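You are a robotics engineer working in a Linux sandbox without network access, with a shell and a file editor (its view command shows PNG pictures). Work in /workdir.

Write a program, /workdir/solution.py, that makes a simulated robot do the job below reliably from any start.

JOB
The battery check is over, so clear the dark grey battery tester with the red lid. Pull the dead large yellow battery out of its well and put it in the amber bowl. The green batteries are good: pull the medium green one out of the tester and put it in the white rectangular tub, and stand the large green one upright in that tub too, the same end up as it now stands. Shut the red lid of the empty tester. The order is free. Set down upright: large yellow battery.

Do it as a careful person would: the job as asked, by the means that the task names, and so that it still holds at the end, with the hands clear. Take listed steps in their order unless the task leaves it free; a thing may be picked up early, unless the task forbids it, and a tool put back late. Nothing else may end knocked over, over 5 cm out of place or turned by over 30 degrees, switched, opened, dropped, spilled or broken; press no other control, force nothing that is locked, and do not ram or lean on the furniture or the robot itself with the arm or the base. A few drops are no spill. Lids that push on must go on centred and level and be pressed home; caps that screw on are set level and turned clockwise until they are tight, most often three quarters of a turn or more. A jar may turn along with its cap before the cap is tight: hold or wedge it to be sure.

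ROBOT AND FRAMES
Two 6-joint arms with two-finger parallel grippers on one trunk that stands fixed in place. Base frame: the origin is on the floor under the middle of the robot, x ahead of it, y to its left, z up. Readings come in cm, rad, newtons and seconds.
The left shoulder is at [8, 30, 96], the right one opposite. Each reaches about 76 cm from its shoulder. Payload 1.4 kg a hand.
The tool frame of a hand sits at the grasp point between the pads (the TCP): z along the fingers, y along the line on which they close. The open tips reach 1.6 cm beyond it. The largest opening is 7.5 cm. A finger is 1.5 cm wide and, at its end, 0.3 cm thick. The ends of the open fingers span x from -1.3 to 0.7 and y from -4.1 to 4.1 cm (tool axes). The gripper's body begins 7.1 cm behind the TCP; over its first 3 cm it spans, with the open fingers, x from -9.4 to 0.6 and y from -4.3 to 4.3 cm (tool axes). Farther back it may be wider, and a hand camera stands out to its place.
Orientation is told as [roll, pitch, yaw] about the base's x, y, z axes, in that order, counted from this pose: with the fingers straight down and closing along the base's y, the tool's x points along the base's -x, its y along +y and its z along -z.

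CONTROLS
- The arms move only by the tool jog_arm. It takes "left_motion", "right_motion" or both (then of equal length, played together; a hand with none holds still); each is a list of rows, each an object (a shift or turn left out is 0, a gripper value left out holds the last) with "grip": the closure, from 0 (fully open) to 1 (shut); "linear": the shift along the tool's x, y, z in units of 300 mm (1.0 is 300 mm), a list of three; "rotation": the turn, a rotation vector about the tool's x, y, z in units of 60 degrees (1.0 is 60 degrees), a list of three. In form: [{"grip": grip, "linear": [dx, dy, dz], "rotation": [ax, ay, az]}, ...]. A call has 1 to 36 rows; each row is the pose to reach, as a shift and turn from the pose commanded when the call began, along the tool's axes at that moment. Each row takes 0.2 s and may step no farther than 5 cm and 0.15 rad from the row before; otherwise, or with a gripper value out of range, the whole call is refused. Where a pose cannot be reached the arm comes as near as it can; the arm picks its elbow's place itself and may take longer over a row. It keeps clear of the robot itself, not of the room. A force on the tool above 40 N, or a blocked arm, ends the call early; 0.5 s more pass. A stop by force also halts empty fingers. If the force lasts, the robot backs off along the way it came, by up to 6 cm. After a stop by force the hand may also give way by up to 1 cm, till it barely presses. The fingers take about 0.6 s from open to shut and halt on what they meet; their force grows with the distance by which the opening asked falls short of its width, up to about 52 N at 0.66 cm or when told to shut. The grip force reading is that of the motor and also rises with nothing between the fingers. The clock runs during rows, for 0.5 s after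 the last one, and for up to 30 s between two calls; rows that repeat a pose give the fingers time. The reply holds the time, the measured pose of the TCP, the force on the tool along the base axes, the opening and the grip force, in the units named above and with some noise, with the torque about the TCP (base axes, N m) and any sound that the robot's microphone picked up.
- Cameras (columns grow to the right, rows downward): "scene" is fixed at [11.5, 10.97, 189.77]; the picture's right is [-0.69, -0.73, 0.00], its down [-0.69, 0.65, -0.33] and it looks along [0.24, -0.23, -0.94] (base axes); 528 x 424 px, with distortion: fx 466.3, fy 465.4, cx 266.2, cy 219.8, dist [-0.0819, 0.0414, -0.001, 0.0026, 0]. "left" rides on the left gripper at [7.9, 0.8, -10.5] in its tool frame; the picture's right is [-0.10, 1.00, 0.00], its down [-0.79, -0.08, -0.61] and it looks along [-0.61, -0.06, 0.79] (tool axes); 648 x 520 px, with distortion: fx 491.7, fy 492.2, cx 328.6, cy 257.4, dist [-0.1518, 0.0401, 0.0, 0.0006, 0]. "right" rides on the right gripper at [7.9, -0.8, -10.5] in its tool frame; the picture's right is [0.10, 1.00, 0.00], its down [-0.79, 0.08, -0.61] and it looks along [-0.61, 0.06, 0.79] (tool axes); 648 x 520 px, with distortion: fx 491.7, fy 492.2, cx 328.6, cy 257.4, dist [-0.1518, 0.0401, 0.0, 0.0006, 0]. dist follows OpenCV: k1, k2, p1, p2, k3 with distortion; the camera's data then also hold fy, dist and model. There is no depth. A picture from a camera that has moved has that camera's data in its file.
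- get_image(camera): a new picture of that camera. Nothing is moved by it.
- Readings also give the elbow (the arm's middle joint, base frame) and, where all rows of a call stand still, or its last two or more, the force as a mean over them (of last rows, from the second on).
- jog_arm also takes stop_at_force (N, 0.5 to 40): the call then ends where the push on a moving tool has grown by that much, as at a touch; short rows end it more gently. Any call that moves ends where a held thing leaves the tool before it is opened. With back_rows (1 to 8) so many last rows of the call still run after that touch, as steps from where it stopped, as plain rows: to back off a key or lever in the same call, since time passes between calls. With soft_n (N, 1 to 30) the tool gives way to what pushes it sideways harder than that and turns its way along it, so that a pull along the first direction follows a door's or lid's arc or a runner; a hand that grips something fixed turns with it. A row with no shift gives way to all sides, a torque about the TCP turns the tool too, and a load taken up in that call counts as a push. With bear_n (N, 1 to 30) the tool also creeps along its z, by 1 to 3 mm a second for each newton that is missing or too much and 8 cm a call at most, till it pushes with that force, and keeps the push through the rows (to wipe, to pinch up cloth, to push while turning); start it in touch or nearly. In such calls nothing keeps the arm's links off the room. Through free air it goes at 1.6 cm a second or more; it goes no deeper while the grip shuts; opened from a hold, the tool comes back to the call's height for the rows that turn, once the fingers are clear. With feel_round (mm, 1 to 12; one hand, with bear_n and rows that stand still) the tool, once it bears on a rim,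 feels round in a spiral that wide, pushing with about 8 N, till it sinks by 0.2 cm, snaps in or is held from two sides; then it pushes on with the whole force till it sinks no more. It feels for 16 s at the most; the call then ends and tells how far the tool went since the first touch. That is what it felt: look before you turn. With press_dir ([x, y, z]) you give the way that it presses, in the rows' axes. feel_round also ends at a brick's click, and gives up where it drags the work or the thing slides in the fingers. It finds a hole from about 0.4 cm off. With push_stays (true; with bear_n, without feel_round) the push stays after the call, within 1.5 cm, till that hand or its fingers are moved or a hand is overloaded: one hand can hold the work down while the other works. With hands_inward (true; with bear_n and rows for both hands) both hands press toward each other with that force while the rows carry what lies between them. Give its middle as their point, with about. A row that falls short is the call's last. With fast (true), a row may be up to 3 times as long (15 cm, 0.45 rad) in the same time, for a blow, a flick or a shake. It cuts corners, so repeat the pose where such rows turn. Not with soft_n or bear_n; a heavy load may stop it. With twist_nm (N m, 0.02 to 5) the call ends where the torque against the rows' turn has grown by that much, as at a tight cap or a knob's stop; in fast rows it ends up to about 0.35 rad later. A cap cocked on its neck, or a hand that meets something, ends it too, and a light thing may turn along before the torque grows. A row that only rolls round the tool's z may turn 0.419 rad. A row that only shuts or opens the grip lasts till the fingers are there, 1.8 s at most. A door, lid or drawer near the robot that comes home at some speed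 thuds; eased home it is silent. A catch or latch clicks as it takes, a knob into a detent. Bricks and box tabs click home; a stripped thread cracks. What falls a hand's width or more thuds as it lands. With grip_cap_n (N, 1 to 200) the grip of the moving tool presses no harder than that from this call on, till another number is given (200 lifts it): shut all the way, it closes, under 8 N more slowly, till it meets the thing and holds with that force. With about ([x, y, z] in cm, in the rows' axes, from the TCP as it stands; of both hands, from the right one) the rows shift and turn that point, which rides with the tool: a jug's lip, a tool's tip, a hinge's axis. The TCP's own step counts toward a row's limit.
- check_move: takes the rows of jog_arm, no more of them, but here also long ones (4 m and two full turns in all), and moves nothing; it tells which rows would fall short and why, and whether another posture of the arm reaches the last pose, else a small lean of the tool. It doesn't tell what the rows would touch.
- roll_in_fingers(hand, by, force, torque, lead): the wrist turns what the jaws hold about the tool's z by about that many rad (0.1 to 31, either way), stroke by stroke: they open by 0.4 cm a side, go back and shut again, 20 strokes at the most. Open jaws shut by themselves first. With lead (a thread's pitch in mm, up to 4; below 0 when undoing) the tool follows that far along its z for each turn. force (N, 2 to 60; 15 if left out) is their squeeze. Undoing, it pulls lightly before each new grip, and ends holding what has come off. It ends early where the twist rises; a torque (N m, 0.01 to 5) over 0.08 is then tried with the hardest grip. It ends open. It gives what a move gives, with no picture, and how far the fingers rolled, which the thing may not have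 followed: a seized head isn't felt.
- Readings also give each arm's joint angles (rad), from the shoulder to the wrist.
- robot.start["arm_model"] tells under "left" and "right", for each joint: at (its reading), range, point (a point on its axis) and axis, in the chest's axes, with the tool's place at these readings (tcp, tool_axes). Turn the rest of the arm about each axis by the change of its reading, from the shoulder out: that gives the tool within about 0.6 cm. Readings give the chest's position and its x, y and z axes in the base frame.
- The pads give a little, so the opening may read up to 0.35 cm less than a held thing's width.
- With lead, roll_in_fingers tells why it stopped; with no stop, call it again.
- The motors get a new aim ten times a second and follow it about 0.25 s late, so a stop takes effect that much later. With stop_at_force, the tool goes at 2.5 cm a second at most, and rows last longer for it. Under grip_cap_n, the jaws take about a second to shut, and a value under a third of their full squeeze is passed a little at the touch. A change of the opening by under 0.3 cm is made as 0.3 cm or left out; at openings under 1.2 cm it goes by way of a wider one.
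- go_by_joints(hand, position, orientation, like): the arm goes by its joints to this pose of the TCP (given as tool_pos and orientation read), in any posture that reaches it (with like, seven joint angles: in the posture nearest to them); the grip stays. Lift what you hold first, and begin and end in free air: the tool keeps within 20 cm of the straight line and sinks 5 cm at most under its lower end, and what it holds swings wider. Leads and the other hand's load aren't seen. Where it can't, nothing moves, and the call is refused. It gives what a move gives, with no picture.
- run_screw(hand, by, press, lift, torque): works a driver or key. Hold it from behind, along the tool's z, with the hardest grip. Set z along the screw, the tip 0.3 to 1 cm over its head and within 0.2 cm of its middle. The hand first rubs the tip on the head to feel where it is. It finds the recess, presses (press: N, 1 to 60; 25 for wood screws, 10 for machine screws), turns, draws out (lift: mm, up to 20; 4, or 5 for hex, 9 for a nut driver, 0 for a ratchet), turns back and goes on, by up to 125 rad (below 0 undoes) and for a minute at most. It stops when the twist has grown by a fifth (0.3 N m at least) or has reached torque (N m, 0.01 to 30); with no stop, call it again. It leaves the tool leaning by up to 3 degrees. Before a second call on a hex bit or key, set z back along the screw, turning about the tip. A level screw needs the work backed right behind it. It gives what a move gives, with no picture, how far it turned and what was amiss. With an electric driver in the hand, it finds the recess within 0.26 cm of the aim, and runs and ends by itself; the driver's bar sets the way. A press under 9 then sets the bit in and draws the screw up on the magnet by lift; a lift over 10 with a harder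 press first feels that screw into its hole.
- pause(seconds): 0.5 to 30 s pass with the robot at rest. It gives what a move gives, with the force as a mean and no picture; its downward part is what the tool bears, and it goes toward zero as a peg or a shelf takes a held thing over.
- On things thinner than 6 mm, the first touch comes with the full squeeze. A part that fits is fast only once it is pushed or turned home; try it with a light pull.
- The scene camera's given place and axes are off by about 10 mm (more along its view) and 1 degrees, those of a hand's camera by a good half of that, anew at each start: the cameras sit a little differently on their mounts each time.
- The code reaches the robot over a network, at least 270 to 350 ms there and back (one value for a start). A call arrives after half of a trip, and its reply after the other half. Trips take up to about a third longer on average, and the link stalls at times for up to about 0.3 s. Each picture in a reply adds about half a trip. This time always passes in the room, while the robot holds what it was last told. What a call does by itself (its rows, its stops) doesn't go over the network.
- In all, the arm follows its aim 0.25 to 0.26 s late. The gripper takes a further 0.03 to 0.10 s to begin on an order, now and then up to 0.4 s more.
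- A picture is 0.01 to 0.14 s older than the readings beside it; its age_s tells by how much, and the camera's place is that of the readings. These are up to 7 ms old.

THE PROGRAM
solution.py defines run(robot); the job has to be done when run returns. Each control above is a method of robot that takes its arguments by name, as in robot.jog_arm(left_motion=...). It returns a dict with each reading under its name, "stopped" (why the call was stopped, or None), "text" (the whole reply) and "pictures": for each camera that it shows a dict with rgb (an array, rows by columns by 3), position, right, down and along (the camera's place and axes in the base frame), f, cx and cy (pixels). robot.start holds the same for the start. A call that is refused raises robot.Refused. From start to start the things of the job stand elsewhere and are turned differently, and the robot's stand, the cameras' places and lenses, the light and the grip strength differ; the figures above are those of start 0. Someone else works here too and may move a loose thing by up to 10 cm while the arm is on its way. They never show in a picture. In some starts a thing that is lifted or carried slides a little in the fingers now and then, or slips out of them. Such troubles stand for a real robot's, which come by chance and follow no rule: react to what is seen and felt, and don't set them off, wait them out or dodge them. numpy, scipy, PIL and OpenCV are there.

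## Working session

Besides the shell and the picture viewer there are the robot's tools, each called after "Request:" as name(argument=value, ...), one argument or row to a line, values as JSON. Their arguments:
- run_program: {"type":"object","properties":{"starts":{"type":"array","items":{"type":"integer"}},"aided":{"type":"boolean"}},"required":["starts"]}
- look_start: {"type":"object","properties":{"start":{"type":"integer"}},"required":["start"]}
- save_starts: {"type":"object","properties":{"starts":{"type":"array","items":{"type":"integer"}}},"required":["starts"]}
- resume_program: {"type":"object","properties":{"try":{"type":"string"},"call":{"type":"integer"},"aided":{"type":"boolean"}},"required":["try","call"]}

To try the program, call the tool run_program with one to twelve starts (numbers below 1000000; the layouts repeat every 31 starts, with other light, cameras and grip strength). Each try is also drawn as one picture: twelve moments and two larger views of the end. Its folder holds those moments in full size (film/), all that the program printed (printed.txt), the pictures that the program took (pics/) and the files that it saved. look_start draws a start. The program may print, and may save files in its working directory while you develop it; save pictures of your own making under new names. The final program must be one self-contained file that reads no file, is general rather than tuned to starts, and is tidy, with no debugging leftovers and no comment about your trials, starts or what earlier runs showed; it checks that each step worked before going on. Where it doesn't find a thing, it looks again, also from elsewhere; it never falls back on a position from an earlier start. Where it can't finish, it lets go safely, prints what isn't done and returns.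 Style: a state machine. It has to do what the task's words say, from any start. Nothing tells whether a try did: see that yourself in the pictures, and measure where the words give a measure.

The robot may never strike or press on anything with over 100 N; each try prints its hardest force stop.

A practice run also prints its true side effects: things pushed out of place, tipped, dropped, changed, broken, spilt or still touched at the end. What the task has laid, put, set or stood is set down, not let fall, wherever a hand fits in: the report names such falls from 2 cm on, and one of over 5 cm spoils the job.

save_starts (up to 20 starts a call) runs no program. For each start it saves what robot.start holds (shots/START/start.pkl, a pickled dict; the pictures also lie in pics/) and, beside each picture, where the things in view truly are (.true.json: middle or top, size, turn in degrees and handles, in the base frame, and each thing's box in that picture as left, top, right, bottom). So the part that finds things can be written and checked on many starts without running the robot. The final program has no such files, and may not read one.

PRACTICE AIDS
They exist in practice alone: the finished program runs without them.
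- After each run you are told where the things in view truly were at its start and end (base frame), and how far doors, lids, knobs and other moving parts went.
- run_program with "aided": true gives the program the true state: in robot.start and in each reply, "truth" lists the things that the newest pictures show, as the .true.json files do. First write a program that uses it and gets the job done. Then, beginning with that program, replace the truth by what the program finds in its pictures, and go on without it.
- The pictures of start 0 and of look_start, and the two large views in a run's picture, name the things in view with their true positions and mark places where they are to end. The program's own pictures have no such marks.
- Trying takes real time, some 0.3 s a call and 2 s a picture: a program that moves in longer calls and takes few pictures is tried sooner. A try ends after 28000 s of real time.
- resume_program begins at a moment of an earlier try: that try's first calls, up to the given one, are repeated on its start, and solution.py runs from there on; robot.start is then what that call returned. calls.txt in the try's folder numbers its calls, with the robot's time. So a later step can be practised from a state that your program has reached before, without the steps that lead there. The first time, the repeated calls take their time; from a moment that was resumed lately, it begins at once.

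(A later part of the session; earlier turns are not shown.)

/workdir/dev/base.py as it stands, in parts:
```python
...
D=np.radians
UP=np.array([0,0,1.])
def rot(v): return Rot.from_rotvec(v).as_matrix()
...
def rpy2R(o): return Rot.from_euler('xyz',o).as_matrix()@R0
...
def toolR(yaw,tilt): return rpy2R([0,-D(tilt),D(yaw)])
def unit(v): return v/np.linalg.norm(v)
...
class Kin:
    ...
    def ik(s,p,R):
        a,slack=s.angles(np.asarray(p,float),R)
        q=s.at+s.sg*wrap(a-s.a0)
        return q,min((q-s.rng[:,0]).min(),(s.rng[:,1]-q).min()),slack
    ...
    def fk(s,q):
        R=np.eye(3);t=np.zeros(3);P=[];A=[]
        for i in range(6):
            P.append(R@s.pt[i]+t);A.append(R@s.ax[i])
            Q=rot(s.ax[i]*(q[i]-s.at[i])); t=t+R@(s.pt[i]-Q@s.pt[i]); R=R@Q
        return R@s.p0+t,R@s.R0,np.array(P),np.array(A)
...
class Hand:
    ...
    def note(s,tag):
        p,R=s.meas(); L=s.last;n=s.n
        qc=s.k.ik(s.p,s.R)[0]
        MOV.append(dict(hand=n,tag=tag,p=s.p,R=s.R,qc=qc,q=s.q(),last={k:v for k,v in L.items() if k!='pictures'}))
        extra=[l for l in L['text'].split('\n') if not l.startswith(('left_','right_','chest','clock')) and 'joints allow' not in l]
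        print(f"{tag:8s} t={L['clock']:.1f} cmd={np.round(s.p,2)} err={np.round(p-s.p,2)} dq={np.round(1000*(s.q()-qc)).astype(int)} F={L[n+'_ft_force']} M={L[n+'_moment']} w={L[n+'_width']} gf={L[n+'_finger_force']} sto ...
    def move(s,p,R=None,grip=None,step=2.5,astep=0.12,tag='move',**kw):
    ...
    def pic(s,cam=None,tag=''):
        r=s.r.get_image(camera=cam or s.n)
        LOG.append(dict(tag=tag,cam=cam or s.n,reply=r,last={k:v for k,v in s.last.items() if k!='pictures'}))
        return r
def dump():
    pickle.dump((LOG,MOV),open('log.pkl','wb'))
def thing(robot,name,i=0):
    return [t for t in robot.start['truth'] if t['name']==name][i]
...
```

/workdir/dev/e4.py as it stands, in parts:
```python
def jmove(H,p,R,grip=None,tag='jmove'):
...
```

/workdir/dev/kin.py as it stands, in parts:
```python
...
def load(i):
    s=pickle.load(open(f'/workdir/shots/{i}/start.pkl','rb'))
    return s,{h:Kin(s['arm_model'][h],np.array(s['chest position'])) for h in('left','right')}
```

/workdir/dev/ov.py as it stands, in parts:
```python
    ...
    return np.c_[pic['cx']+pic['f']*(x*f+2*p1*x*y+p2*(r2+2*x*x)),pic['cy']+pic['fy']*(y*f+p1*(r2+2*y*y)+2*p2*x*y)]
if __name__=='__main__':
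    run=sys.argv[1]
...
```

```bash
cd /workdir; cat > dev/data.py <<'E'
from ov import *
import glob
def entries(pattern='006_*'):
    for d in sorted(glob.glob('/workdir/runs/'+pattern)):
        LOG,MOV=pickle.load(open(d+'/log.pkl','rb'))
        for i,e in enumerate(LOG):
            e['run']=os.path.basename(d); e['i']=i; e['pic']=e['reply']['pictures'][e['cam']]
            if e['cam']!='scene':
                h=e['cam'];e['p']=np.array(e['last'][h+'_tool_pos']);e['R']=rpy2R(e['last'][h+'_orientation']);e['w']=e['last'][h+'_width']
            yield e
def mosaic(ims,cols,out='/workdir/v/a.png',scale=1):
    ims=list(ims)
    while len(ims)%cols: ims.append(ims[0]*0)
    M=np.vstack([np.hstack(ims[i:i+cols]) for i in range(0,len(ims),cols)])
    if scale!=1: M=cv2.resize(M,None,fx=scale,fy=scale,interpolation=cv2.INTER_AREA if scale<1 else cv2.INTER_CUBIC)
    cv2.imwrite(out,M[...,::-1])
E
cd dev; python3 -c "
from data import *
E=[e for e in entries('006_start5') if e['tag']=='survey']
mosaic([(255*(e['pic']['rgb']/255.)**0.6).astype(np.uint8) for e in E],3)
for e in entries():
    if e['tag']=='survey' and e['w']>7:
        p=e['pic'];R=e['R']; print(e['run'],e['cam'],np.round(R.T@(p['position']-e['p']),2),np.round(R.T@p['right'],3),np.round(R.T@p['along'],3),p['f'],p['cx'],p['cy'],p['dist'][:2])
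"
```

```text
006_start0 left [  7.85   0.64 -10.34] [-0.1    0.995  0.001] [-0.608 -0.061  0.792] 491.7 328.6 257.4 [-0.1518  0.0401]
006_start0 right [  7.84  -0.78 -10.42] [ 0.098  0.995 -0.001] [-0.609  0.061  0.791] 491.7 328.6 257.4 [-0.1518  0.0401]
006_start13 left [  7.96   0.63 -10.35] [-0.097  0.995  0.   ] [-0.61  -0.059  0.79 ] 491.7 328.6 257.4 [-0.1518  0.0401]
006_start14 left [  7.98   0.92 -10.39] [-0.099  0.995  0.001] [-0.61  -0.061  0.79 ] 491.7 328.6 257.4 [-0.1518  0.0401]
006_start14 right [  8.    -0.72 -10.5 ] [ 0.099  0.995 -0.001] [-0.609  0.062  0.791] 491.7 328.6 257.4 [-0.1518  0.0401]
006_start16 left [  7.57   0.8  -10.04] [-0.097  0.995  0.001] [-0.61 -0.06  0.79] 491.7 328.6 257.4 [-0.1518  0.0401]
006_start16 right [  7.83  -0.68 -10.48] [0.098 0.995 0.002] [-0.61   0.059  0.79 ] 491.7 328.6 257.4 [-0.1518  0.0401]
006_start2 left [  8.04   0.8  -10.46] [-0.099  0.995 -0.002] [-0.609 -0.059  0.791] 491.7 328.6 257.4 [-0.1518  0.0401]
006_start2 right [  7.95  -0.76 -10.54] [ 0.098  0.995 -0.001] [-0.61   0.061  0.79 ] 491.7 328.6 257.4 [-0.1518  0.0401]
006_start5 left [  8.02   0.61 -10.42] [-0.098  0.995  0.002] [-0.609 -0.061  0.791] 491.7 328.6 257.4 [-0.1518  0.0401]
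006_start5 right [  7.88  -0.85 -10.44] [0.098 0.995 0.   ] [-0.607  0.06   0.792] 491.7 328.6 257.4 [-0.1518  0.0401]
006_start7 left [  7.99   0.82 -10.47] [-0.098  0.995 -0.001] [-0.61 -0.06  0.79] 491.7 328.6 257.4 [-0.1518  0.0401]
006_start7 right [  8.01  -0.76 -10.49] [ 0.099  0.995 -0.001] [-0.61   0.061  0.79 ] 491.7 328.6 257.4 [-0.1518  0.0401]
006_start9 left [  8.09   0.69 -10.41] [-0.096  0.995 -0.002] [-0.61  -0.057  0.79 ] 491.7 328.6 257.4 [-0.1518  0.0401]
006_start9 right [  7.78  -0.87 -10.34] [ 0.1    0.995 -0.001] [-0.608  0.062  0.791] 491.7 328.6 257.4 [-0.1518  0.0401]
```

View /workdir/v/a.png

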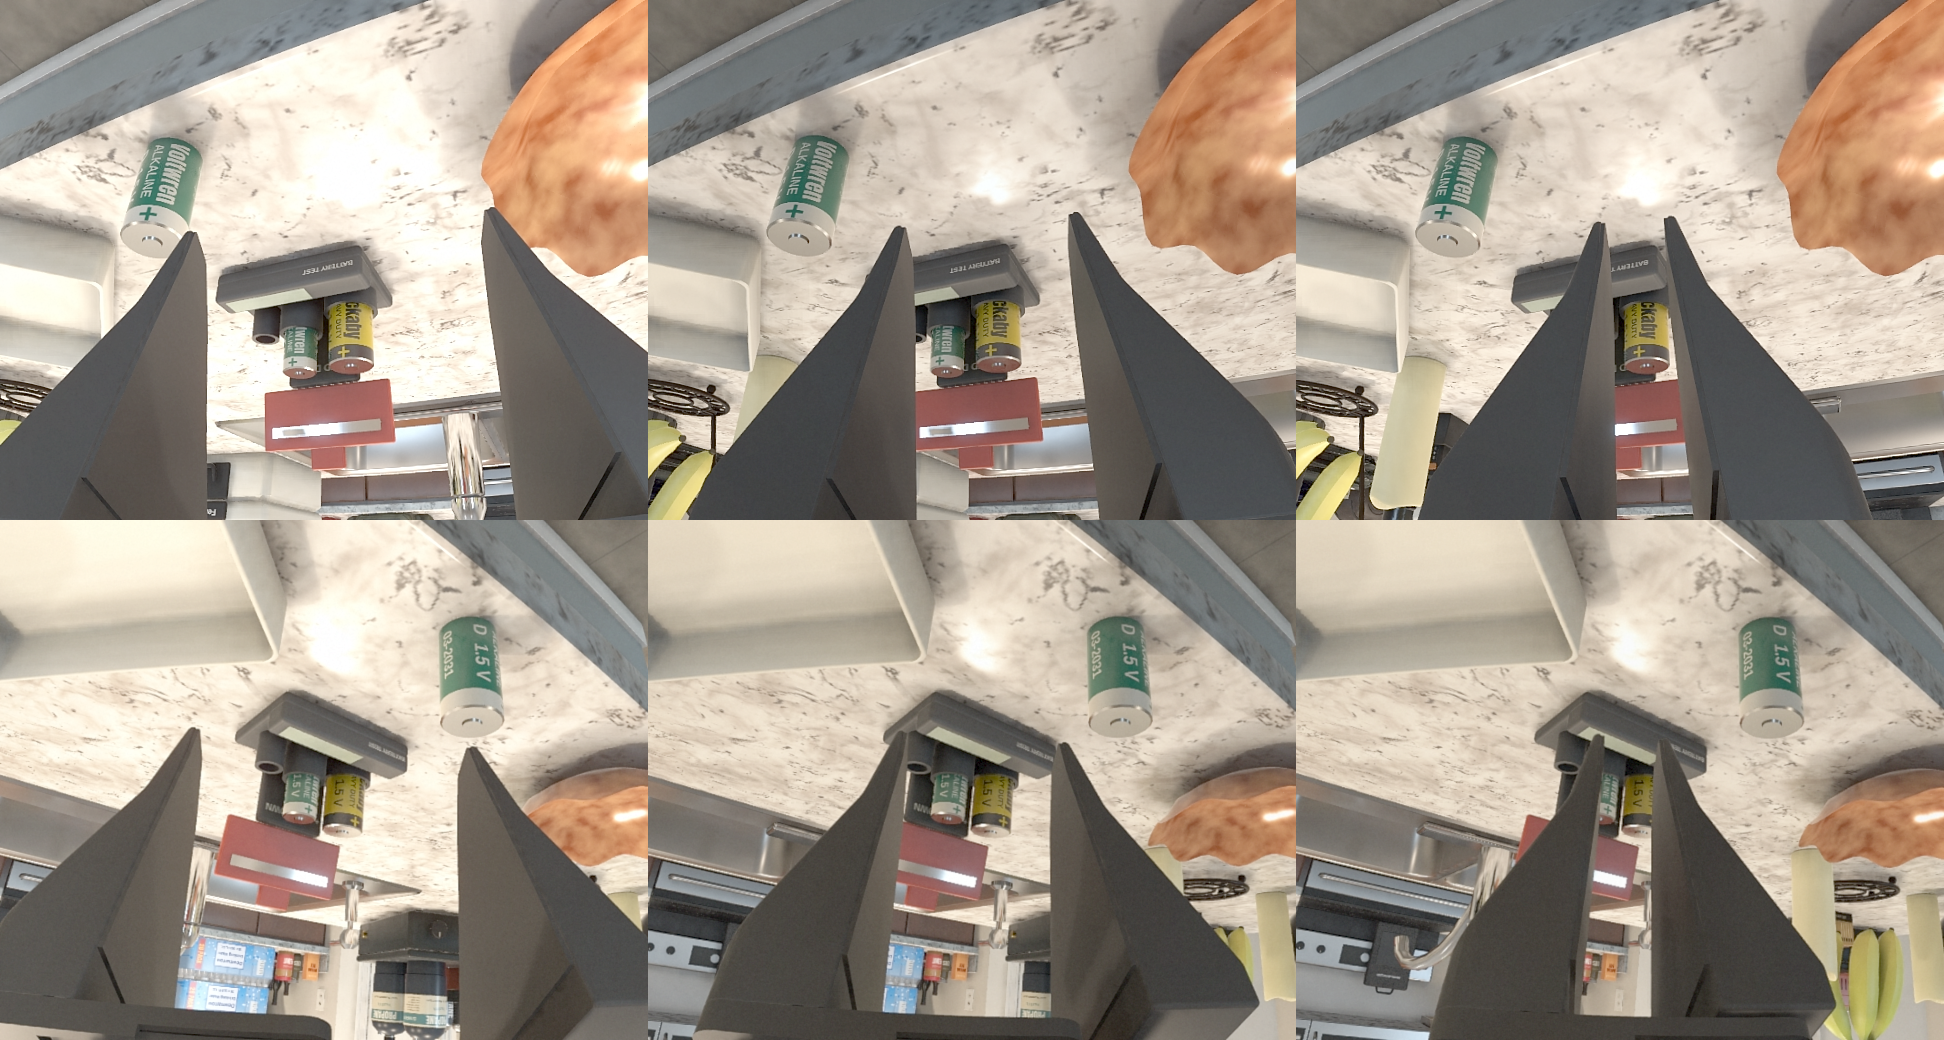

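```bash
cd /workdir/dev; cat > edge.py <<'E'
from data import *
from scipy.optimize import least_squares
from scipy.ndimage import map_coordinates
def pix(pic,C):
    x=C[...,0]/C[...,2]; y=C[...,1]/C[...,2]
    k1,k2,p1,p2,k3=pic['dist']; r2=np.minimum(x*x+y*y,1.5); f=1+k1*r2+k2*r2*r2+k3*r2**3
    return np.stack([pic['cx']+pic['f']*(x*f+2*p1*x*y+p2*(r2+2*x*x)),pic['cy']+pic['fy']*(y*f+p1*(r2+2*y*y)+2*p2*x*y)],-1)
def camR(pic): return Rot.from_matrix(np.c_[pic['right'],pic['down'],pic['along']]).as_matrix()
def nominal(h):
    s=1 if h=='left' else -1
    al=unit(np.array([-0.6095,-0.0602*s,0.7905])); r=np.array([-0.0985*s,0.995,0]); r=unit(r-al*(r@al))
    return np.array([7.92,0.78*s,-10.48]),np.c_[r,np.cross(al,r),al]
def samp(F,u): return map_coordinates(F,[u[...,1],u[...,0]],order=1,mode='nearest')
def search(F,u,n,L,signed=True,sig=None):
    s=np.arange(-L-1,L+1.01,0.5)
    v=samp(F,u[:,None]+s[None,:,None]*n[:,None])
    g=(v[:,:-4]-v[:,4:]); s=s[2:-2]
    if not signed: g=np.abs(g)
    k=np.clip(np.argmax(g*np.exp(-0.5*(s/(sig or L))**2),1),1,len(s)-2); i=np.arange(len(u))
    a,b,c=g[i,k-1],g[i,k],g[i,k+1]
    off=np.clip(0.5*(a-c)/np.minimum(a-2*b+c,-1e-9),-1,1)
    return s[k]+0.5*off,b
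def inimg(pic,u,m=3):
    h,w=pic['rgb'].shape[:2]; return (u[:,0]>m)&(u[:,0]<w-m)&(u[:,1]>m)&(u[:,1]<h-m)
E
cat > fing.py <<'E'
from edge import *
# polyline round the finger as seen: far inner edge, tip, near outer edge.  (x, thickness, z)
def verts(m): return np.array([[m[0],0,-5.0],[m[1],0,m[2]],[m[3],0,1.6],[m[3],m[4],1.6],[m[5],m[6],m[7]],[m[8],m[9],-5.5]])
m0=np.array([-4.2,-0.75,1.55,0.6,0.28,0.6,0.65,-1.3,0.6,2.2])
NS=[16,3,2,8,12]
def pts(m,w):
    V=verts(m);P=[];T=[];S=[]
    for s in(-1,1):
        W=V*[1,s,1]+[0,s*w/2,0]
        for i,n in enumerate(NS):
            t=(np.arange(n)+.5)/n
            P.append(W[i]+t[:,None]*(W[i+1]-W[i]));T.append(np.tile(unit(W[i+1]-W[i])*s,(n,1)))
    return np.vstack(P),np.vstack(T)
def cam(h,x):
    p,R=nominal(h); return p+x[:3],rot(x[3:])@R
def proj(e,P,x):
    p,R=cam(e['cam'],x); return pix(e['pic'],(P-p)@R)
def normals(e,P,T,x):
    u=proj(e,P,x); t=proj(e,P+0.05*T,x)-u; t/=np.linalg.norm(t,axis=1)[:,None]
    return u,np.c_[t[:,1],-t[:,0]]
groups={}
for e in entries():
    if e['cam']!='scene' and e['w']>4 and (e['tag'] in('survey','far','green')):
        e['F']=-cv2.GaussianBlur(np.log(e['pic']['rgb'].mean(2)+8).astype(np.float32),(0,0),1.0)
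        groups.setdefault((e['run'],e['cam']),[]).append(e)
X={}
g=np.arange(-2,2.01,0.2); grid=np.stack(np.meshgrid(g,g,g),-1).reshape(-1,3)
for k,es in groups.items():
    sc=-0.5*(grid**2).sum(1)/0.6**2*0.3
    for e in es[:2]:
        P,T=pts(m0,e['w']); u,n=normals(e,P,T,np.zeros(6)); p,R=nominal(e['cam'])
        U=pix(e['pic'],(P[None]-p-grid[:,None])@R)
        sc+=np.clip(samp(e['F'],U-5*n)-samp(e['F'],U+5*n),-.2,.6).sum(1)
    X[k]=np.r_[grid[sc.argmax()],0,0,0]
m=m0.copy(); K=list(groups)
for L in (14,10,6,4,3):
    obs=[]
    for j,k in enumerate(K):
        for e in groups[k]:
            P,T=pts(m,e['w']); u,n=normals(e,P,T,X[k]); d,s=search(e['F'],u,n,L)
            obs.append((j,e,u+d[:,None]*n,n,np.clip(s/0.3,0,1)*inimg(e['pic'],u)))
    def res(z):
        r=[((proj(e,pts(z[:10],e['w'])[0],z[10+6*j:16+6*j])-t)*n).sum(1)*w for j,e,t,n,w in obs]
        r=np.concatenate(r); c=L/4; r=np.sign(r)*c*np.sqrt(np.log1p((r/c)**2))*0.7
        return np.r_[r,(z[10:].reshape(-1,6)/[.6,.6,.6,.0105,.0105,.0105]).ravel(),(z[:10]-m0)/1.0]
    z=least_squares(res,np.r_[m,np.concatenate([X[k] for k in K])],max_nfev=6,x_scale=np.r_[np.ones(10),np.tile([1,1,1,.05,.05,.05],len(K))]).x
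    m=z[:10]; X={k:z[10+6*j:16+6*j] for j,k in enumerate(K)}
    print(L,np.round(m,2),np.std(res(z)))
for k in K: print(k,np.round(X[k][:3],2),np.round(np.degrees(X[k][3:]),2))
pickle.dump((m,X),open('mount.pkl','wb'))
ims=[]
for k in K[:6]:
    e=groups[k][1]; im=(255*(e['pic']['rgb']/255.)**0.6).astype(np.uint8)
    for u in proj(e,pts(m,e['w'])[0],X[k]): cv2.circle(im,tuple((u*16).astype(int)),20,(255,0,0),-1,cv2.LINE_AA,4)
    ims.append(im[150:,50:600])
mosaic(ims,3)
E
time python3 fing.py
```

```text
14 [-5.11 -0.57  1.66  0.66  0.23  0.65  0.71 -0.99  0.73  2.49] 1.1370601509032654
10 [-5.24 -0.63  1.61  0.63  0.27  0.66  0.73 -1.1   0.72  2.52] 0.734853344724498
6 [-5.24 -0.64  1.59  0.63  0.27  0.66  0.73 -1.1   0.7   2.54] 0.4875073652579197
4 [-5.25 -0.65  1.58  0.63  0.28  0.66  0.73 -1.11  0.69  2.54] 0.36893822366348744
3 [-5.26 -0.66  1.57  0.63  0.27  0.66  0.74 -1.11  0.68  2.55] 0.30816513843297355
('006_start0', 'left') [ 0.26  0.33 -0.86] [ 0.44 -0.35  0.38]
('006_start0', 'right') [-0.05 -0.26  0.79] [-0.31 -0.53  0.12]
('006_start13', 'left') [0.42 0.79 0.44] [-0.43 -0.8  -0.3 ]
('006_start14', 'left') [-0.36 -0.43  0.3 ] [-0.41  0.38 -0.22]
('006_start14', 'right') [-0.44  0.78  0.92] [0.42 0.11 0.41]
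('006_start16', 'left') [ 1.23 -0.6  -0.68] [-0.61  0.57 -0.81]
('006_start16', 'right') [-0.35 -0.2   0.36] [-0.34  0.24  0.17]
('006_start2', 'left') [ 0.18  0.01 -0.02] [0.   0.31 1.12]
('006_start2', 'right') [ 0.42 -0.3   0.54] [-0.45  0.31 -0.26]
('006_start5', 'left') [-0.45 -0.29  1.48] [ 0.28  0.37 -0.05]
('006_start5', 'right') [ 0.1  -0.24  0.67] [-0.79 -0.08  0.38]
('006_start7', 'left') [-0.76 -0.58  0.63] [ 0.3  -0.05  0.24]
('006_start7', 'right') [-1.39  0.25  1.39] [0.2  0.34 0.13]
('006_start9', 'left') [ 0.59 -0.64 -0.29] [-0.42  0.16 -0.1 ]
('006_start9', 'right') [ 0.9   0.26 -0.95] [-0.09 -0.39 -0.03]
real	0m41.768s
user	0m47.249s
sys	0m0.340s
```

View /workdir/v/a.png

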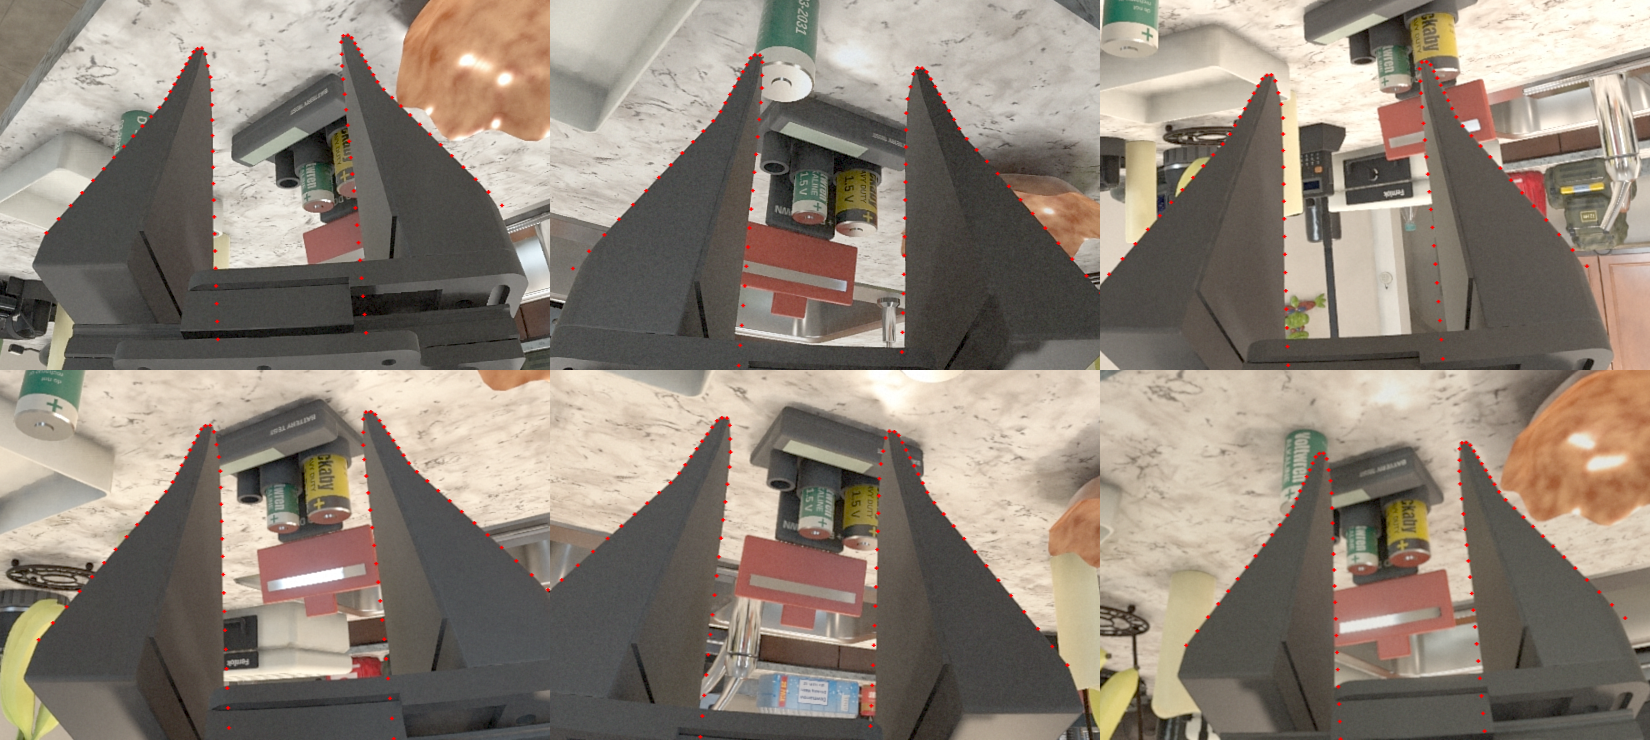

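```bash
cd /workdir/dev; cat > tmodel.py <<'E'
from edge import *
FM,MOUNT=pickle.load(open('/workdir/dev/mount.pkl','rb'))
def finger_mask(pic,pc,Rc,w,grow=3):
    m=np.zeros(pic['rgb'].shape[:2],np.uint8)
    V=np.array([[-5.26,0,-5],[-.66,0,1.6],[.63,0,1.6],[.63,.27,1.6],[.66,.74,-1.11],[.68,2.55,-5.5],[.68,2.6,-7.5],[.68,0,-7.5]])
    for s in(-1,1):
        W=V*[1,s,1]+[0,s*w/2,0]
        P=np.vstack([np.linspace(a,b,6) for a,b in zip(W,np.roll(W,-1,0))])
        cv2.fillPoly(m,[pix(pic,(P-pc)@Rc).astype(np.int32)],1)
        cv2.fillPoly(m,[pix(pic,(np.array([W[0],W[1],W[2],W[7]])-pc)@Rc).astype(np.int32)],1)
    P=np.vstack([np.linspace([.6,-6,-5.9],[.6,6,-5.9],9),np.linspace([.6,6,-10],[.6,-6,-10],9)])
    cv2.fillPoly(m,[pix(pic,(P-pc)@Rc).astype(np.int32)],1)
    return cv2.dilate(m,np.ones((2*grow+1,)*2,np.uint8))>0
def feats(rgb):
    f=cv2.GaussianBlur(rgb.astype(np.float32),(0,0),0.9); r,g,b=f[...,0],f[...,1],f[...,2]
    s=lambda v,a,c: np.clip((v-a)/(c-a),0,1)
    mx=f.max(2)+12
    red=s((r-g)/mx-0.6*np.abs(g-b)/mx,0.1,0.36)
    yel=s((np.minimum(r,g)-b)/mx-0.8*np.maximum(np.abs(r-g)/mx-0.2,0),0.15,0.5)
    grn=s((g-r)/mx-1.5*np.maximum(b-g,0)/mx,0.03,0.28)
    lum=np.log(f.mean(2)+8)/1.2
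    return dict(red=red,yellow=yel,green=grn,dark=-lum,pale=lum)
class Box:
    def __init__(s,lo,hi,cls,R=np.eye(3),o=np.zeros(3)): s.lo=np.array(lo,float);s.hi=np.array(hi,float);s.cls=cls;s.R=R;s.o=o
    def hit(s,c,d):
        c=(c-s.o)@s.R; d=d@s.R; d=np.where(np.abs(d)<1e-9,1e-9,d)
        a,b=(s.lo-c)/d,(s.hi-c)/d; t0=np.minimum(a,b).max(1); t1=np.maximum(a,b).min(1)
        return np.where(t0<=t1,t0,np.inf)
    def edges(s,c,N=None):
        c=(c-s.o)@s.R;P=[];T=[];B=np.array([s.lo,s.hi])
        for i in range(3):
            j,k=(i+1)%3,(i+2)%3
            n=int((N or s).hi[i]/0.4-(N or s).lo[i]/0.4-1)
            if n<1: continue
            for a in(0,1):
                for b in(0,1):
                    p=np.zeros((n,3));p[:,i]=np.linspace(s.lo[i],s.hi[i],n+2)[1:-1];p[:,j]=B[a,j];p[:,k]=B[b,k]
                    P.append(p);T.append(np.tile(np.eye(3)[i],(n,1)))
        return np.vstack(P)@s.R.T+s.o,np.vstack(T)@s.R.T
class Cyl:
    def __init__(s,xy,r,z0,z1,cls): s.xy=np.array(xy,float);s.r=r;s.z0=z0;s.z1=z1;s.cls=cls
    def hit(s,c,d):
        o=c[:2]-s.xy; a=(d[:,:2]**2).sum(1); b=d[:,:2]@o; q=b*b-a*(o@o-s.r**2); sq=np.sqrt(np.maximum(q,0))
        dz=np.where(np.abs(d[:,2])<1e-9,1e-9,d[:,2]); za,zb=(s.z0-c[2])/dz,(s.z1-c[2])/dz
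        t0=np.maximum((-b-sq)/a,np.minimum(za,zb)); t1=np.minimum((-b+sq)/a,np.maximum(za,zb))
        return np.where((q>0)&(t0<=t1),t0,np.inf)
    def edges(s,c,N=None):
        o=c[:2]-s.xy; a0=np.arctan2(o[1],o[0]); da=np.arccos(min(1,s.r/np.linalg.norm(o)))
        n=max(2,int(((N or s).z1-(N or s).z0)/0.2)); z=np.linspace(s.z0,s.z1,n+2)[1:-1]
        P=[np.c_[np.tile(s.xy+s.r*np.array([np.cos(a),np.sin(a)]),(n,1)),z] for a in(a0-da,a0+da)];T=[np.tile(UP,(2*n,1))]
        a=a0+np.linspace(0,2*np.pi,32,endpoint=False)
        for z in(s.z0,s.z1):
            P.append(np.c_[s.xy[0]+s.r*np.cos(a),s.xy[1]+s.r*np.sin(a),0*a+z]);T.append(np.c_[-np.sin(a),np.cos(a),0*a])
        return np.vstack(P),np.vstack(T)
DIM=dict(lw=5.5,l0=0.0,l1=4.6,la=-0.25,lb=0.25,tw=1.3,t1=6.0,ry=1.64,yb=6.1,rg=1.29,gb=6.2,wy=2.7,wg=4.3,ws=4.3,rwy=2.0,rwg=1.65,rws=1.05,ys=-4.2,
         bx0=-8.0,bx1=0.4,bw=6.0,bh=1.2,fx1=-5.7,fh=2.5,pw=3.0,dx0=-7.6,dx1=-6.1,dy0=-5.3,dy1=1.4,xb=-3.0,yy=3.4,yg=-0.8)
def tester(d,ang=100):
    class A:pass
    m=A();m.__dict__.update(d)
    Rl=rot([0,D(ang),0]);o=np.array([0,0,7.7])
    return [Box([-m.l1,-m.lw,m.la],[-m.l0,m.lw,m.lb],'red',Rl,o),Box([-m.t1,-m.tw,m.la],[-m.l1+.1,m.tw,m.lb],'red',Rl,o),
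      Cyl([m.xb,m.yy],m.ry,1.2,m.yb,'yellow'),Cyl([m.xb,m.yy],m.ry,m.yb,7.2,'cap'),Cyl([m.xb,m.yg],m.rg,2.3,m.gb,'green'),Cyl([m.xb,m.yg],m.rg,m.gb,7.2,'cap'),
      Cyl([m.xb,m.yy],m.rwy,1,m.wy,'dark'),Cyl([m.xb,m.yg],m.rwg,1,m.wg,'dark'),Cyl([m.xb,m.ys],m.rws,1,m.ws,'dark'),
      Box([m.bx0,-m.bw,0],[m.bx1,m.bw,m.bh],'dark'),Box([m.bx0,-m.bw,1],[m.fx1,m.bw,m.fh],'dark'),Box([-.4,-m.pw,1],[.4,m.pw,7.2],'dark'),
      Box([m.dx0,m.dy0,m.fh],[m.dx1,m.dy1,m.fh+.02],'pale')]
CL=['red','yellow','green','pale','dark','cap','none']
def classes(parts,c,P):
    t=np.array([p.hit(c,P-c) for p in parts]); k=t.argmin(0)
    return np.where(np.isfinite(t.min(0)),np.array([CL.index(p.cls) for p in parts])[k],6),k
def outline(parts,c):
    E=[p.edges(c) for p in parts]; P=np.vstack([e[0] for e in E]);T=np.vstack([e[1] for e in E]); own=np.concatenate([[i]*len(e[0]) for i,e in enumerate(E)])
    N=np.cross(T,P-c);N/=np.linalg.norm(N,axis=1)[:,None]+1e-9
    (a,ka),(b,kb)=classes(parts,c,P+0.01*N),classes(parts,c,P-0.01*N)
    keep=(a!=b)&((ka==own)|(kb==own))&(np.minimum(a,b)<5)&~((np.minimum(a,b)==4)&(np.maximum(a,b)==5))
    N=N*np.where(a<b,-1,1)[:,None]
    return P,N,np.minimum(a,b),keep
def setup(e):
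    x=MOUNT[(e['run'],e['cam'])]; pn,Rn=nominal(e['cam']); pic=e['pic']
    Rt=camR(pic)@Rn.T; pt=pic['position']-Rt@pn
    pm,Rm=pn+x[:3],rot(x[3:])@Rn
    e.update(pt=pt,Rt=Rt,pc=pt+Rt@pm,Rc=Rt@Rm,hid=finger_mask(pic,pm,Rm,e['w']),F=feats(pic['rgb']))
def pr(e,P,x):
    W=(P-[-3,0,5])@rot(x[3:]).T+[-3,0,5]+e['o']+x[:3]
    return pix(e['pic'],(W-e['pc'])@e['Rc'])
def eye(e,x): return (e['pc']-e['o']-x[:3]-[-3,0,5])@rot(x[3:])+[-3,0,5]
def observe(e,parts,x,L):
    P,N,c,keep=outline(parts,eye(e,x)); u=pr(e,P,x); n=pr(e,P+0.05*N,x)-u; n/=np.linalg.norm(n,axis=1)[:,None]+1e-9
    keep&=inimg(e['pic'],u); ui=np.clip(u.astype(int),0,[647,519]); keep&=~e['hid'][ui[:,1],ui[:,0]]
    d=np.zeros(len(P));s=d.copy()
    for k in range(5):
        i=keep&(c==k)
        if i.any(): d[i],s[i]=search(e['F'][CL[k]],u[i],n[i],L)
    i=np.flatnonzero(keep&(s>0.08))
    return i,(u+d[:,None]*n)[i],n[i],np.clip(s[i]/0.25,0,1)*np.where(c[i]>=3,0.6,1),c[i]
def rob(r,c): return np.sign(r)*c*np.sqrt(np.log1p((r/c)**2))
def fit(e,parts):
    x=np.zeros(6)
    P,N,c,keep=outline(parts,eye(e,x)); u=pr(e,P,x); n=pr(e,P+0.05*N,x)-u; n/=np.linalg.norm(n,axis=1)[:,None]+1e-9
    g=np.arange(-90,91,3.);G=np.stack(np.meshgrid(g,g),-1).reshape(-1,2);sc=0
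    for k in range(3):
        i=keep&(c==k);F=cv2.GaussianBlur(e['F'][CL[k]],(0,0),3)
        sc=sc+(samp(F,(u-6*n)[i]+G[:,None])-samp(F,(u+6*n)[i]+G[:,None])).sum(1)
    x[:3]=e['Rc'][:,:2]@G[sc.argmax()]*np.linalg.norm(e['o']+[-3,0,5]-e['pc'])/490
    for L in(16,12,8,5,4,3):
        i,t,n,w,c=observe(e,parts,x,L); P=outline(parts,eye(e,x))[0][i]
        x=least_squares(lambda x:np.r_[rob(((pr(e,P,x)-t)*n).sum(1),L/4)*w/(L/4),x/[1,1,1,.06,.06,.06]],x,max_nfev=8).x
    return x
def draw(e,parts,x):
    im=(255*(e['pic']['rgb']/255.)**0.7).astype(np.uint8); im[e['hid']]//=2
    P,N,c,keep=outline(parts,eye(e,x))
    for u in pr(e,P[keep],x): cv2.circle(im,tuple((u*16).astype(int)),16,(0,255,255),-1,cv2.LINE_AA,4)
    return im[::-1,::-1]
if __name__=='__main__':
    ES=[e for e in entries() if e['tag'] in('far','near') or e['tag']=='survey' and e['w']>7]
    parts=tester(DIM)
    for e in ES:
        setup(e); piv=[t for t in e['reply']['truth'] if 'lid' in t['name'] and 'tester' in t['name']][0]['pivot']; e['o']=np.array(piv)-[0,0,7.7]
        e['x']=fit(e,parts)
    names=[k for k in DIM if k not in('xb','yy','yg')];d0=np.array([DIM[k] for k in names]);dv=d0.copy()
    for L in(7,5,4,3):
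        parts=tester({**DIM,**dict(zip(names,dv))}); obs=[(observe(e,parts,e['x'],L),eye(e,e['x'])) for e in ES]
        for it in range(2):
            def pts(dv,c): return np.vstack([p.edges(c,q)[0] for p,q in zip(tester({**DIM,**dict(zip(names,dv))}),parts)])
            H=np.eye(len(dv))/0.3**2; g=(dv-d0)/0.3**2; keep=[]
            for e,((i,t,n,w,cc),c) in zip(ES,obs):
                f=lambda P,x:((pr(e,P,x)-t)*n).sum(1)
                P=pts(dv,c)[i]; r=f(P,e['x']); W=w/np.sqrt(1+(r/(L/4))**2)/2
                A=np.array([(f(pts(dv+1e-3*v,c)[i],e['x'])-r)/1e-3 for v in np.eye(len(dv))]).T*W[:,None]
                B=np.array([(f(P,e['x']+1e-4*v)-r)/1e-4 for v in np.eye(6)]).T*W[:,None]; r=r*W
                pri=1/np.array([1,1,1,.06,.06,.06])**2; Bi=np.linalg.inv(B.T@B+np.diag(pri)); gb=B.T@r+pri*e['x']
                H+=A.T@A-A.T@B@Bi@B.T@A; g+=A.T@r-A.T@B@Bi@gb; keep.append((Bi,gb,B.T@A))
            dd=-np.linalg.solve(H,g); dv=dv+dd
            for e,(Bi,gb,BA) in zip(ES,keep): e['x']=e['x']-Bi@(gb+BA@dd)
    DIM.update(zip(names,dv)); print({k:round(float(v),2) for k,v in DIM.items()})
    parts=tester(DIM)
    for e in ES:
        x=e['x']; Rr=rot(x[3:]); tcp=(e['pt']-e['o']-x[:3]-[-3,0,5])@Rr+[-3,0,5]+e['o']
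        print(e['run'][4:],e['cam'][0],e['tag'][:4],'true-read',np.round(tcp-e['pt'],2),'rot tool',np.round(np.degrees(e['Rt'].T@-x[3:]),1),'base',np.round(np.degrees(-x[3:]),1))
    mosaic([draw(e,parts,e['x'])[120:520,100:560] for e in ES[1::5]][:12],4)
E
time python3 tmodel.py
```

```text
{'lw': 5.51, 'l0': -0.29, 'l1': 4.56, 'la': -0.11, 'lb': 0.15, 'tw': 1.44, 't1': 6.17, 'ry': 1.69, 'yb': 6.13, 'rg': 1.23, 'gb': 6.22, 'wy': 2.79, 'wg': 3.93, 'ws': 3.8, 'rwy': 2.13, 'rwg': 1.68, 'rws': 1.08, 'ys': -4.09, 'bx0': -7.89, 'bx1': 0.38, 'bw': 5.97, 'bh': 1.07, 'fx1': -5.93, 'fh': 2.52, 'pw': 2.93, 'dx0': -7.6, 'dx1': -5.83, 'dy0': -5.21, 'dy1': 1.55, 'xb': -3.0, 'yy': 3.4, 'yg': -0.8}
start0 l surv true-read [-0.52  1.78 -0.31] rot tool [-1.5  1.8 -1.8] base [1.8 0.7 2.2]
start0 l far true-read [-0.51  0.87 -0.63] rot tool [-1.9  2.1 -1.6] base [1.2 1.8 2.5]
start0 l near true-read [-0.52  0.8  -0.65] rot tool [-1.9  2.4 -1.7] base [1.2 2.1 2.5]
start0 l near true-read [-0.49  0.76 -0.67] rot tool [-1.7  2.5 -1.7] base [1.2 2.2 2.4]
start0 r surv true-read [-0.51 -1.29 -0.38] rot tool [-0.1  3.9 -3.7] base [-2.6  3.2  3.4]
start0 r far true-read [-0.25 -1.02 -1.24] rot tool [ 0.4  3.6 -4.4] base [-4.   2.6  3.1]
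start0 r near true-read [-0.2  -0.97 -1.19] rot tool [ 0.3  3.8 -4.4] base [-3.9  2.9  3.2]
start0 r near true-read [ 0.03 -1.29 -1.3 ] rot tool [-2.7  3.5 -5.6] base [-2.5  2.9  6. ]
start13 l surv true-read [-0.4   1.03 -0.47] rot tool [-0.8  0.2  1.2] base [ 1.3 -0.7 -0.4]
start13 l far true-read [-0.63  0.15 -0.51] rot tool [-1.3  0.7  1.5] base [ 2.  -0.2  0.5]
start13 l near true-read [-0.5   0.14 -0.56] rot tool [-1.1  0.7  1.5] base [ 1.9 -0.1  0.4]
start14 l surv true-read [-0.36  1.26 -0.54] rot tool [ 0.8  1.7 -0.8] base [-0.1  2.   0.3]
start14 l far true-read [-0.4   0.32 -0.99] rot tool [-0.1  2.4 -0.7] base [0.2 2.4 0.4]
start14 l near true-read [-0.36  0.25 -1.01] rot tool [-0.4  2.3 -0.9] base [0.1 2.4 0.8]
start14 l near true-read [-0.38  0.2  -1.02] rot tool [-0.5  2.4 -0.9] base [0.2 2.4 0.8]
start14 r surv true-read [-0.49 -0.52  0.38] rot tool [ 1.  -0.2 -1.1] base [-1.3 -0.7  0.6]
start14 r far true-read [-0.53 -0.12 -0.07] rot tool [ 0.3 -0.8 -1.2] base [-0.9 -1.   0.4]
start14 r near true-read [-0.52  0.06 -0.03] rot tool [ 0.4 -0.9 -1.2] base [-1.  -1.2  0.3]
start14 r near true-read [-0.37 -0.2  -0.08] rot tool [ 0.7 -0.7 -1.1] base [-1.  -1.   0.1]
start16 l surv true-read [-0.82  1.38  0.18] rot tool [-0.4 -0.6 -0.8] base [-0.2 -0.6  0.9]
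start16 l far true-read [-1.17  0.41  0.13] rot tool [-0.6 -0.6 -1.4] base [-0.6 -0.5  1.5]
start16 l near true-read [-1.14  0.34  0.2 ] rot tool [-0.8 -0.3 -1.5] base [-0.4 -0.2  1.6]
start16 l near true-read [-1.12  0.32  0.2 ] rot tool [-0.8 -0.2 -1.5] base [-0.4 -0.1  1.6]
start16 r surv true-read [-0.23 -1.48  0.05] rot tool [ 1.7  3.1 -0.1] base [-3.4  1.1 -0.5]
start16 r far true-read [-0.5  -0.88 -0.91] rot tool [ 2.   1.7 -0.6] base [-2.4  0.7 -1. ]
start16 r near true-read [-0.43 -0.72 -0.94] rot tool [ 2.3  1.8 -0.4] base [-2.5  0.7 -1.4]
start16 r near true-read [-0.22 -0.95 -1.  ] rot tool [ 2.5  2.2 -0.2] base [-2.7  1.  -1.6]
start2 l surv true-read [-0.55  0.25  0.84] rot tool [-0.1 -5.5 -6.2] base [-3.  -5.   5.9]
start2 l far true-read [-1.09 -0.32  1.75] rot tool [ 0.  -5.3 -6.6] base [-5.7 -4.6  4.2]
start2 l near true-read [-1.17 -0.44  1.77] rot tool [-0.5 -5.5 -6.9] base [-5.7 -4.8  4.8]
start2 l near true-read [-1.15 -0.45  1.73] rot tool [-0.3 -5.5 -6.9] base [-5.7 -4.8  4.6]
start2 r surv true-read [-1.25  0.28  0.75] rot tool [ 1.  -3.7 -0.2] base [ 1.6 -3.4 -0.5]
start2 r far true-read [-1.43  0.37  0.94] rot tool [-0.4 -4.1  0.4] base [ 2.2 -3.5  0.2]
start5 l surv true-read [-0.58  1.7  -0.83] rot tool [ 0.8  5.  -3.5] base [-0.3  5.5  2.8]
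start5 l far true-read [-0.21  0.79 -1.96] rot tool [-0.2  5.4 -3.5] base [-1.4  5.9  2.1]
start5 l near true-read [-0.17  0.65 -1.93] rot tool [-0.2  5.5 -3.4] base [-1.3  6.   2.1]
start5 l near true-read [-0.16  0.66 -1.97] rot tool [-0.1  5.4 -3.3] base [-1.3  5.9  2. ]
start5 r surv true-read [-0.43 -0.77  0.27] rot tool [ 2.6  2.1 -2.5] base [-4.1  0.   0.9]
start5 r far true-read [-0.58 -0.05 -0.71] rot tool [ 2.   0.9 -2.4] base [-3.2 -0.3 -0.8]
start5 r near true-read [-0.48  0.05 -0.69] rot tool [ 1.9  0.9 -2.3] base [-3.  -0.2 -0.8]
start5 r near true-read [-0.31 -0.25 -0.84] rot tool [ 2.   0.7 -2.2] base [-2.9 -0.3 -0.8]
start7 l surv true-read [-0.41  0.38  0.22] rot tool [-0.7 -1.3  1.8] base [ 0.3 -1.8 -1.5]
start7 l far true-read [-0.74 -0.18  0.33] rot tool [-1.2 -1.   1.4] base [ 1.3 -1.6 -0.1]
start7 l near true-read [-0.67 -0.2   0.31] rot tool [-1.1 -1.   1.4] base [ 1.3 -1.6 -0.2]
start7 l near true-read [-0.66 -0.22  0.31] rot tool [-1.1 -0.9  1.4] base [ 1.3 -1.5 -0.2]
start7 r surv true-read [-0.26 -0.76  0.35] rot tool [-0.4  1.7 -1.5] base [-0.8  1.5  1.6]
start7 r far true-read [-0.34 -0.42 -0.32] rot tool [-0.3  1.  -1.7] base [-1.2  0.7  1.5]
start7 r near true-read [-0.25 -0.43 -0.34] rot tool [-0.5  0.9 -1.8] base [-1.1  0.6  1.7]
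start7 r near true-read [-0.14 -0.61 -0.39] rot tool [-0.2  1.  -1.6] base [-1.1  0.7  1.4]
start9 l surv true-read [-0.31  1.44 -0.61] rot tool [-2.3  1.5 -0.7] base [2.4 0.5 1.5]
start9 l far true-read [-0.27  0.57 -0.71] rot tool [-2.3  1.7 -0.4] base [1.9 1.2 1.8]
start9 l near true-read [-0.29  0.41 -0.62] rot tool [-2.7  2.2 -0.7] base [2.1 1.7 2.3]
start9 l near true-read [-0.29  0.4  -0.61] rot tool [-2.8  2.3 -0.8] base [2.2 1.8 2.4]
start9 r surv true-read [-0.73 -1.1   0.15] rot tool [0.3 1.3 0.9] base [-0.8  1.  -0.9]
start9 r far true-read [-0.59 -0.69 -0.69] rot tool [0.4 0.9 0.3] base [-0.3  0.8 -0.5]
start9 r near true-read [-0.53 -0.67 -0.68] rot tool [0.1 1.1 0.3] base [-0.3  1.  -0.3]
start9 r near true-read [-0.33 -0.93 -0.71] rot tool [0.1 1.2 0.5] base [-0.2  1.2 -0.4]
real	0m35.088s
user	0m34.237s
sys	0m0.590s
```

View /workdir/v/a.png

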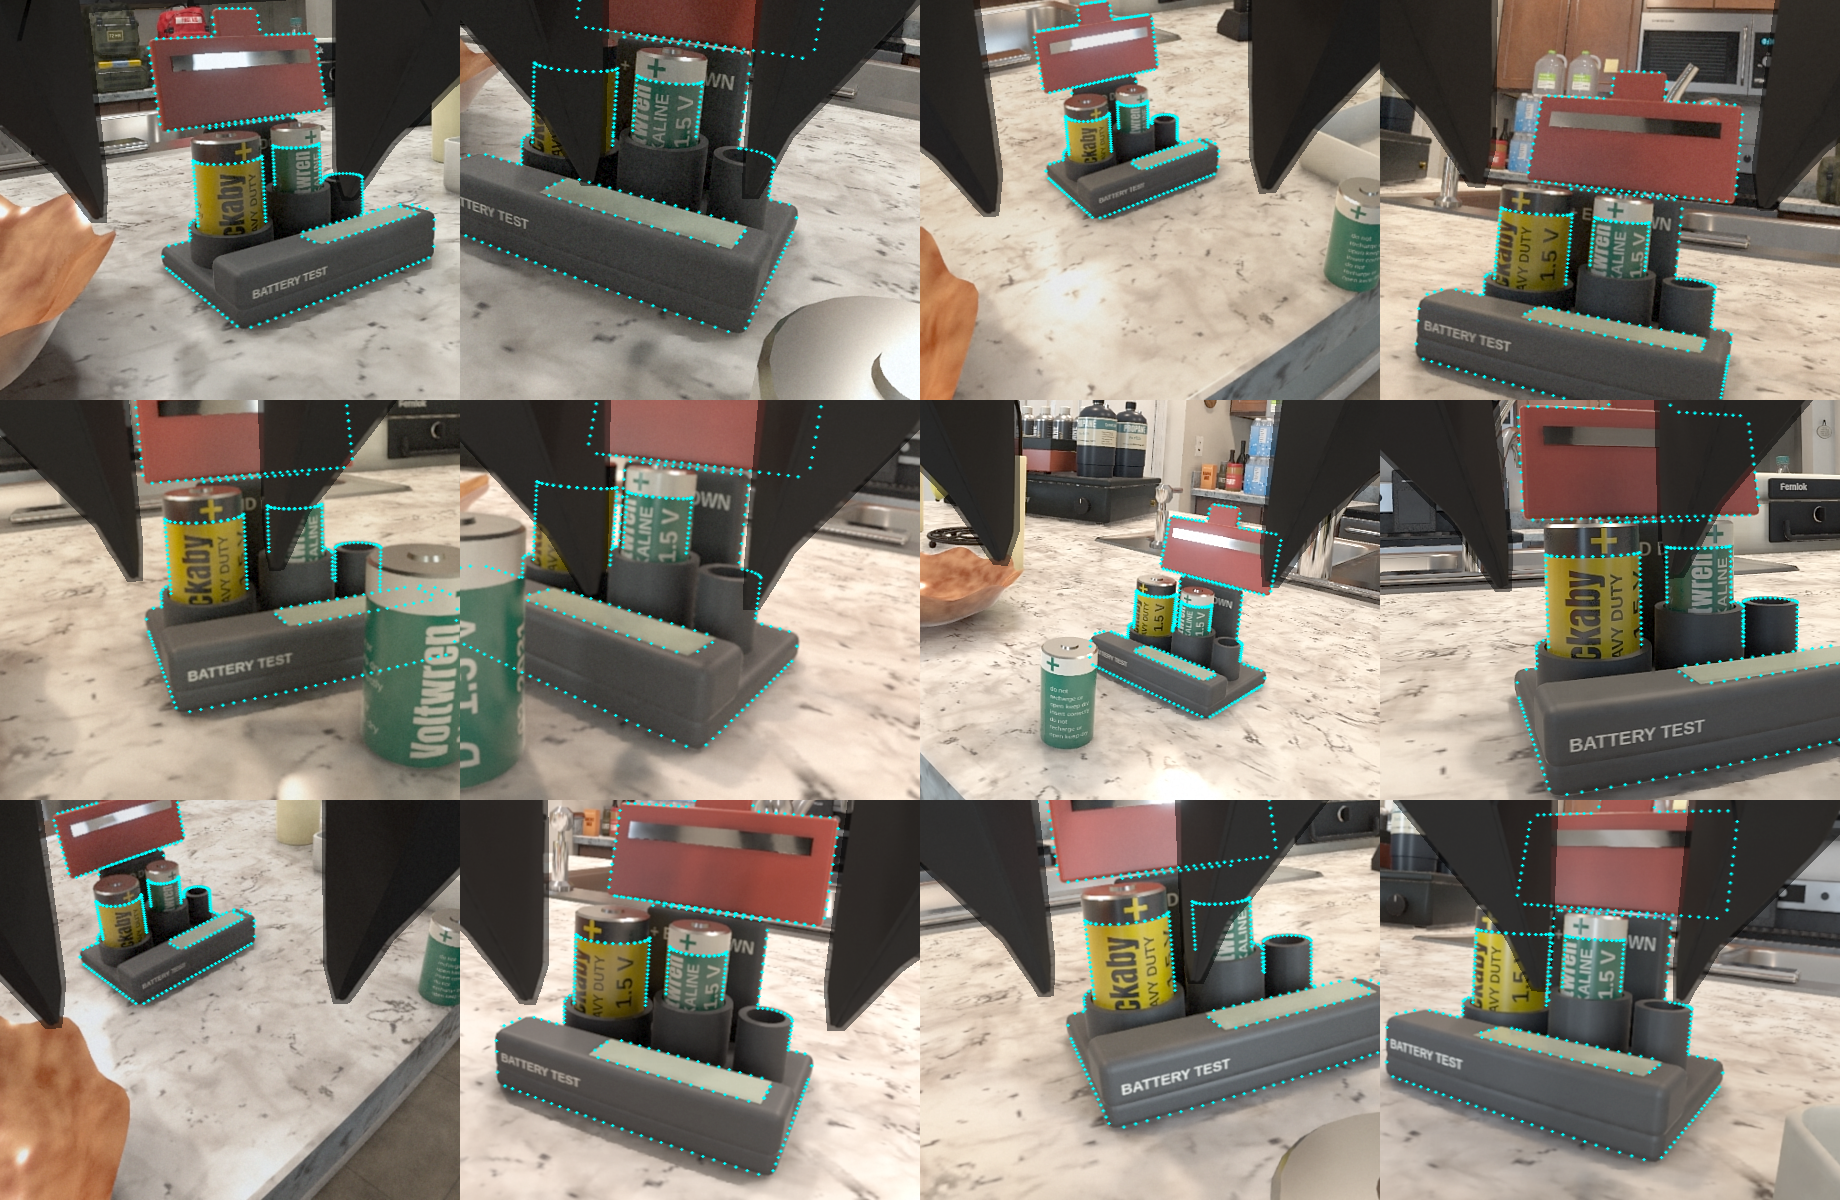

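```bash
cd /workdir; sed -i 's/^        print(f"{tag:8s}/        print(file=open("moves.txt","a"),*(f"{tag:8s}/; s/stop={L\[.stopped.\]}",extra or ..)$/stop={L["stopped"]}",extra or ""))/' dev/base.py; grep -n 'moves.txt' dev/base.py | cut -c1-80; sed -n '/^def jmove/,/^def run/p' dev/e4.py | head -n -1 >> dev/base.py
cat > dev/e5.py <<'E'
def run(robot):
  try:
    piv=np.array(thing(robot,'battery tester lid')['pivot'])
    H=Hand(robot,'left')
    if H.p[2]<98: H.move([H.p[0],H.p[1],98.5])
    jmove(H,np.array([32,36,112.]),toolR(0,35))
    B=piv+[-3,3.4,-1.6]; d=B-H.k.base; yaw=np.degrees(np.arctan2(d[1],d[0])); a=np.array([np.cos(D(yaw)),np.sin(D(yaw)),0])
    R=toolR(yaw,45)
    jmove(H,B-14*a+[0,0,8],R); H.move(B-9*a+[0,0,2.5],R); H.pic(tag='j0')
    for j,st in((0,.008),(4,.012),(5,.014),(3,.015),(1,.015)):
        for k in ([2,2,-1,-1,-1,-1,-2,-2,2,2] if j in(0,4,5) else [-2,-1,2,1]):
            q=H.k.ik(H.p,H.R)[0]; q[j]+=k*st; p,R=H.k.fk(q)[:2]; H.move(p,R,step=0.3,astep=0.01); H.pic(tag='j%d'%(j+1))
  finally: dump()
E
cat dev/base.py dev/e5.py > solution.py; python3 -c "import solution"
```

```text
65:        print(file=open("moves.txt","a"),*(f"{tag:8s} t={L['clock']:.1f} cmd=
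```

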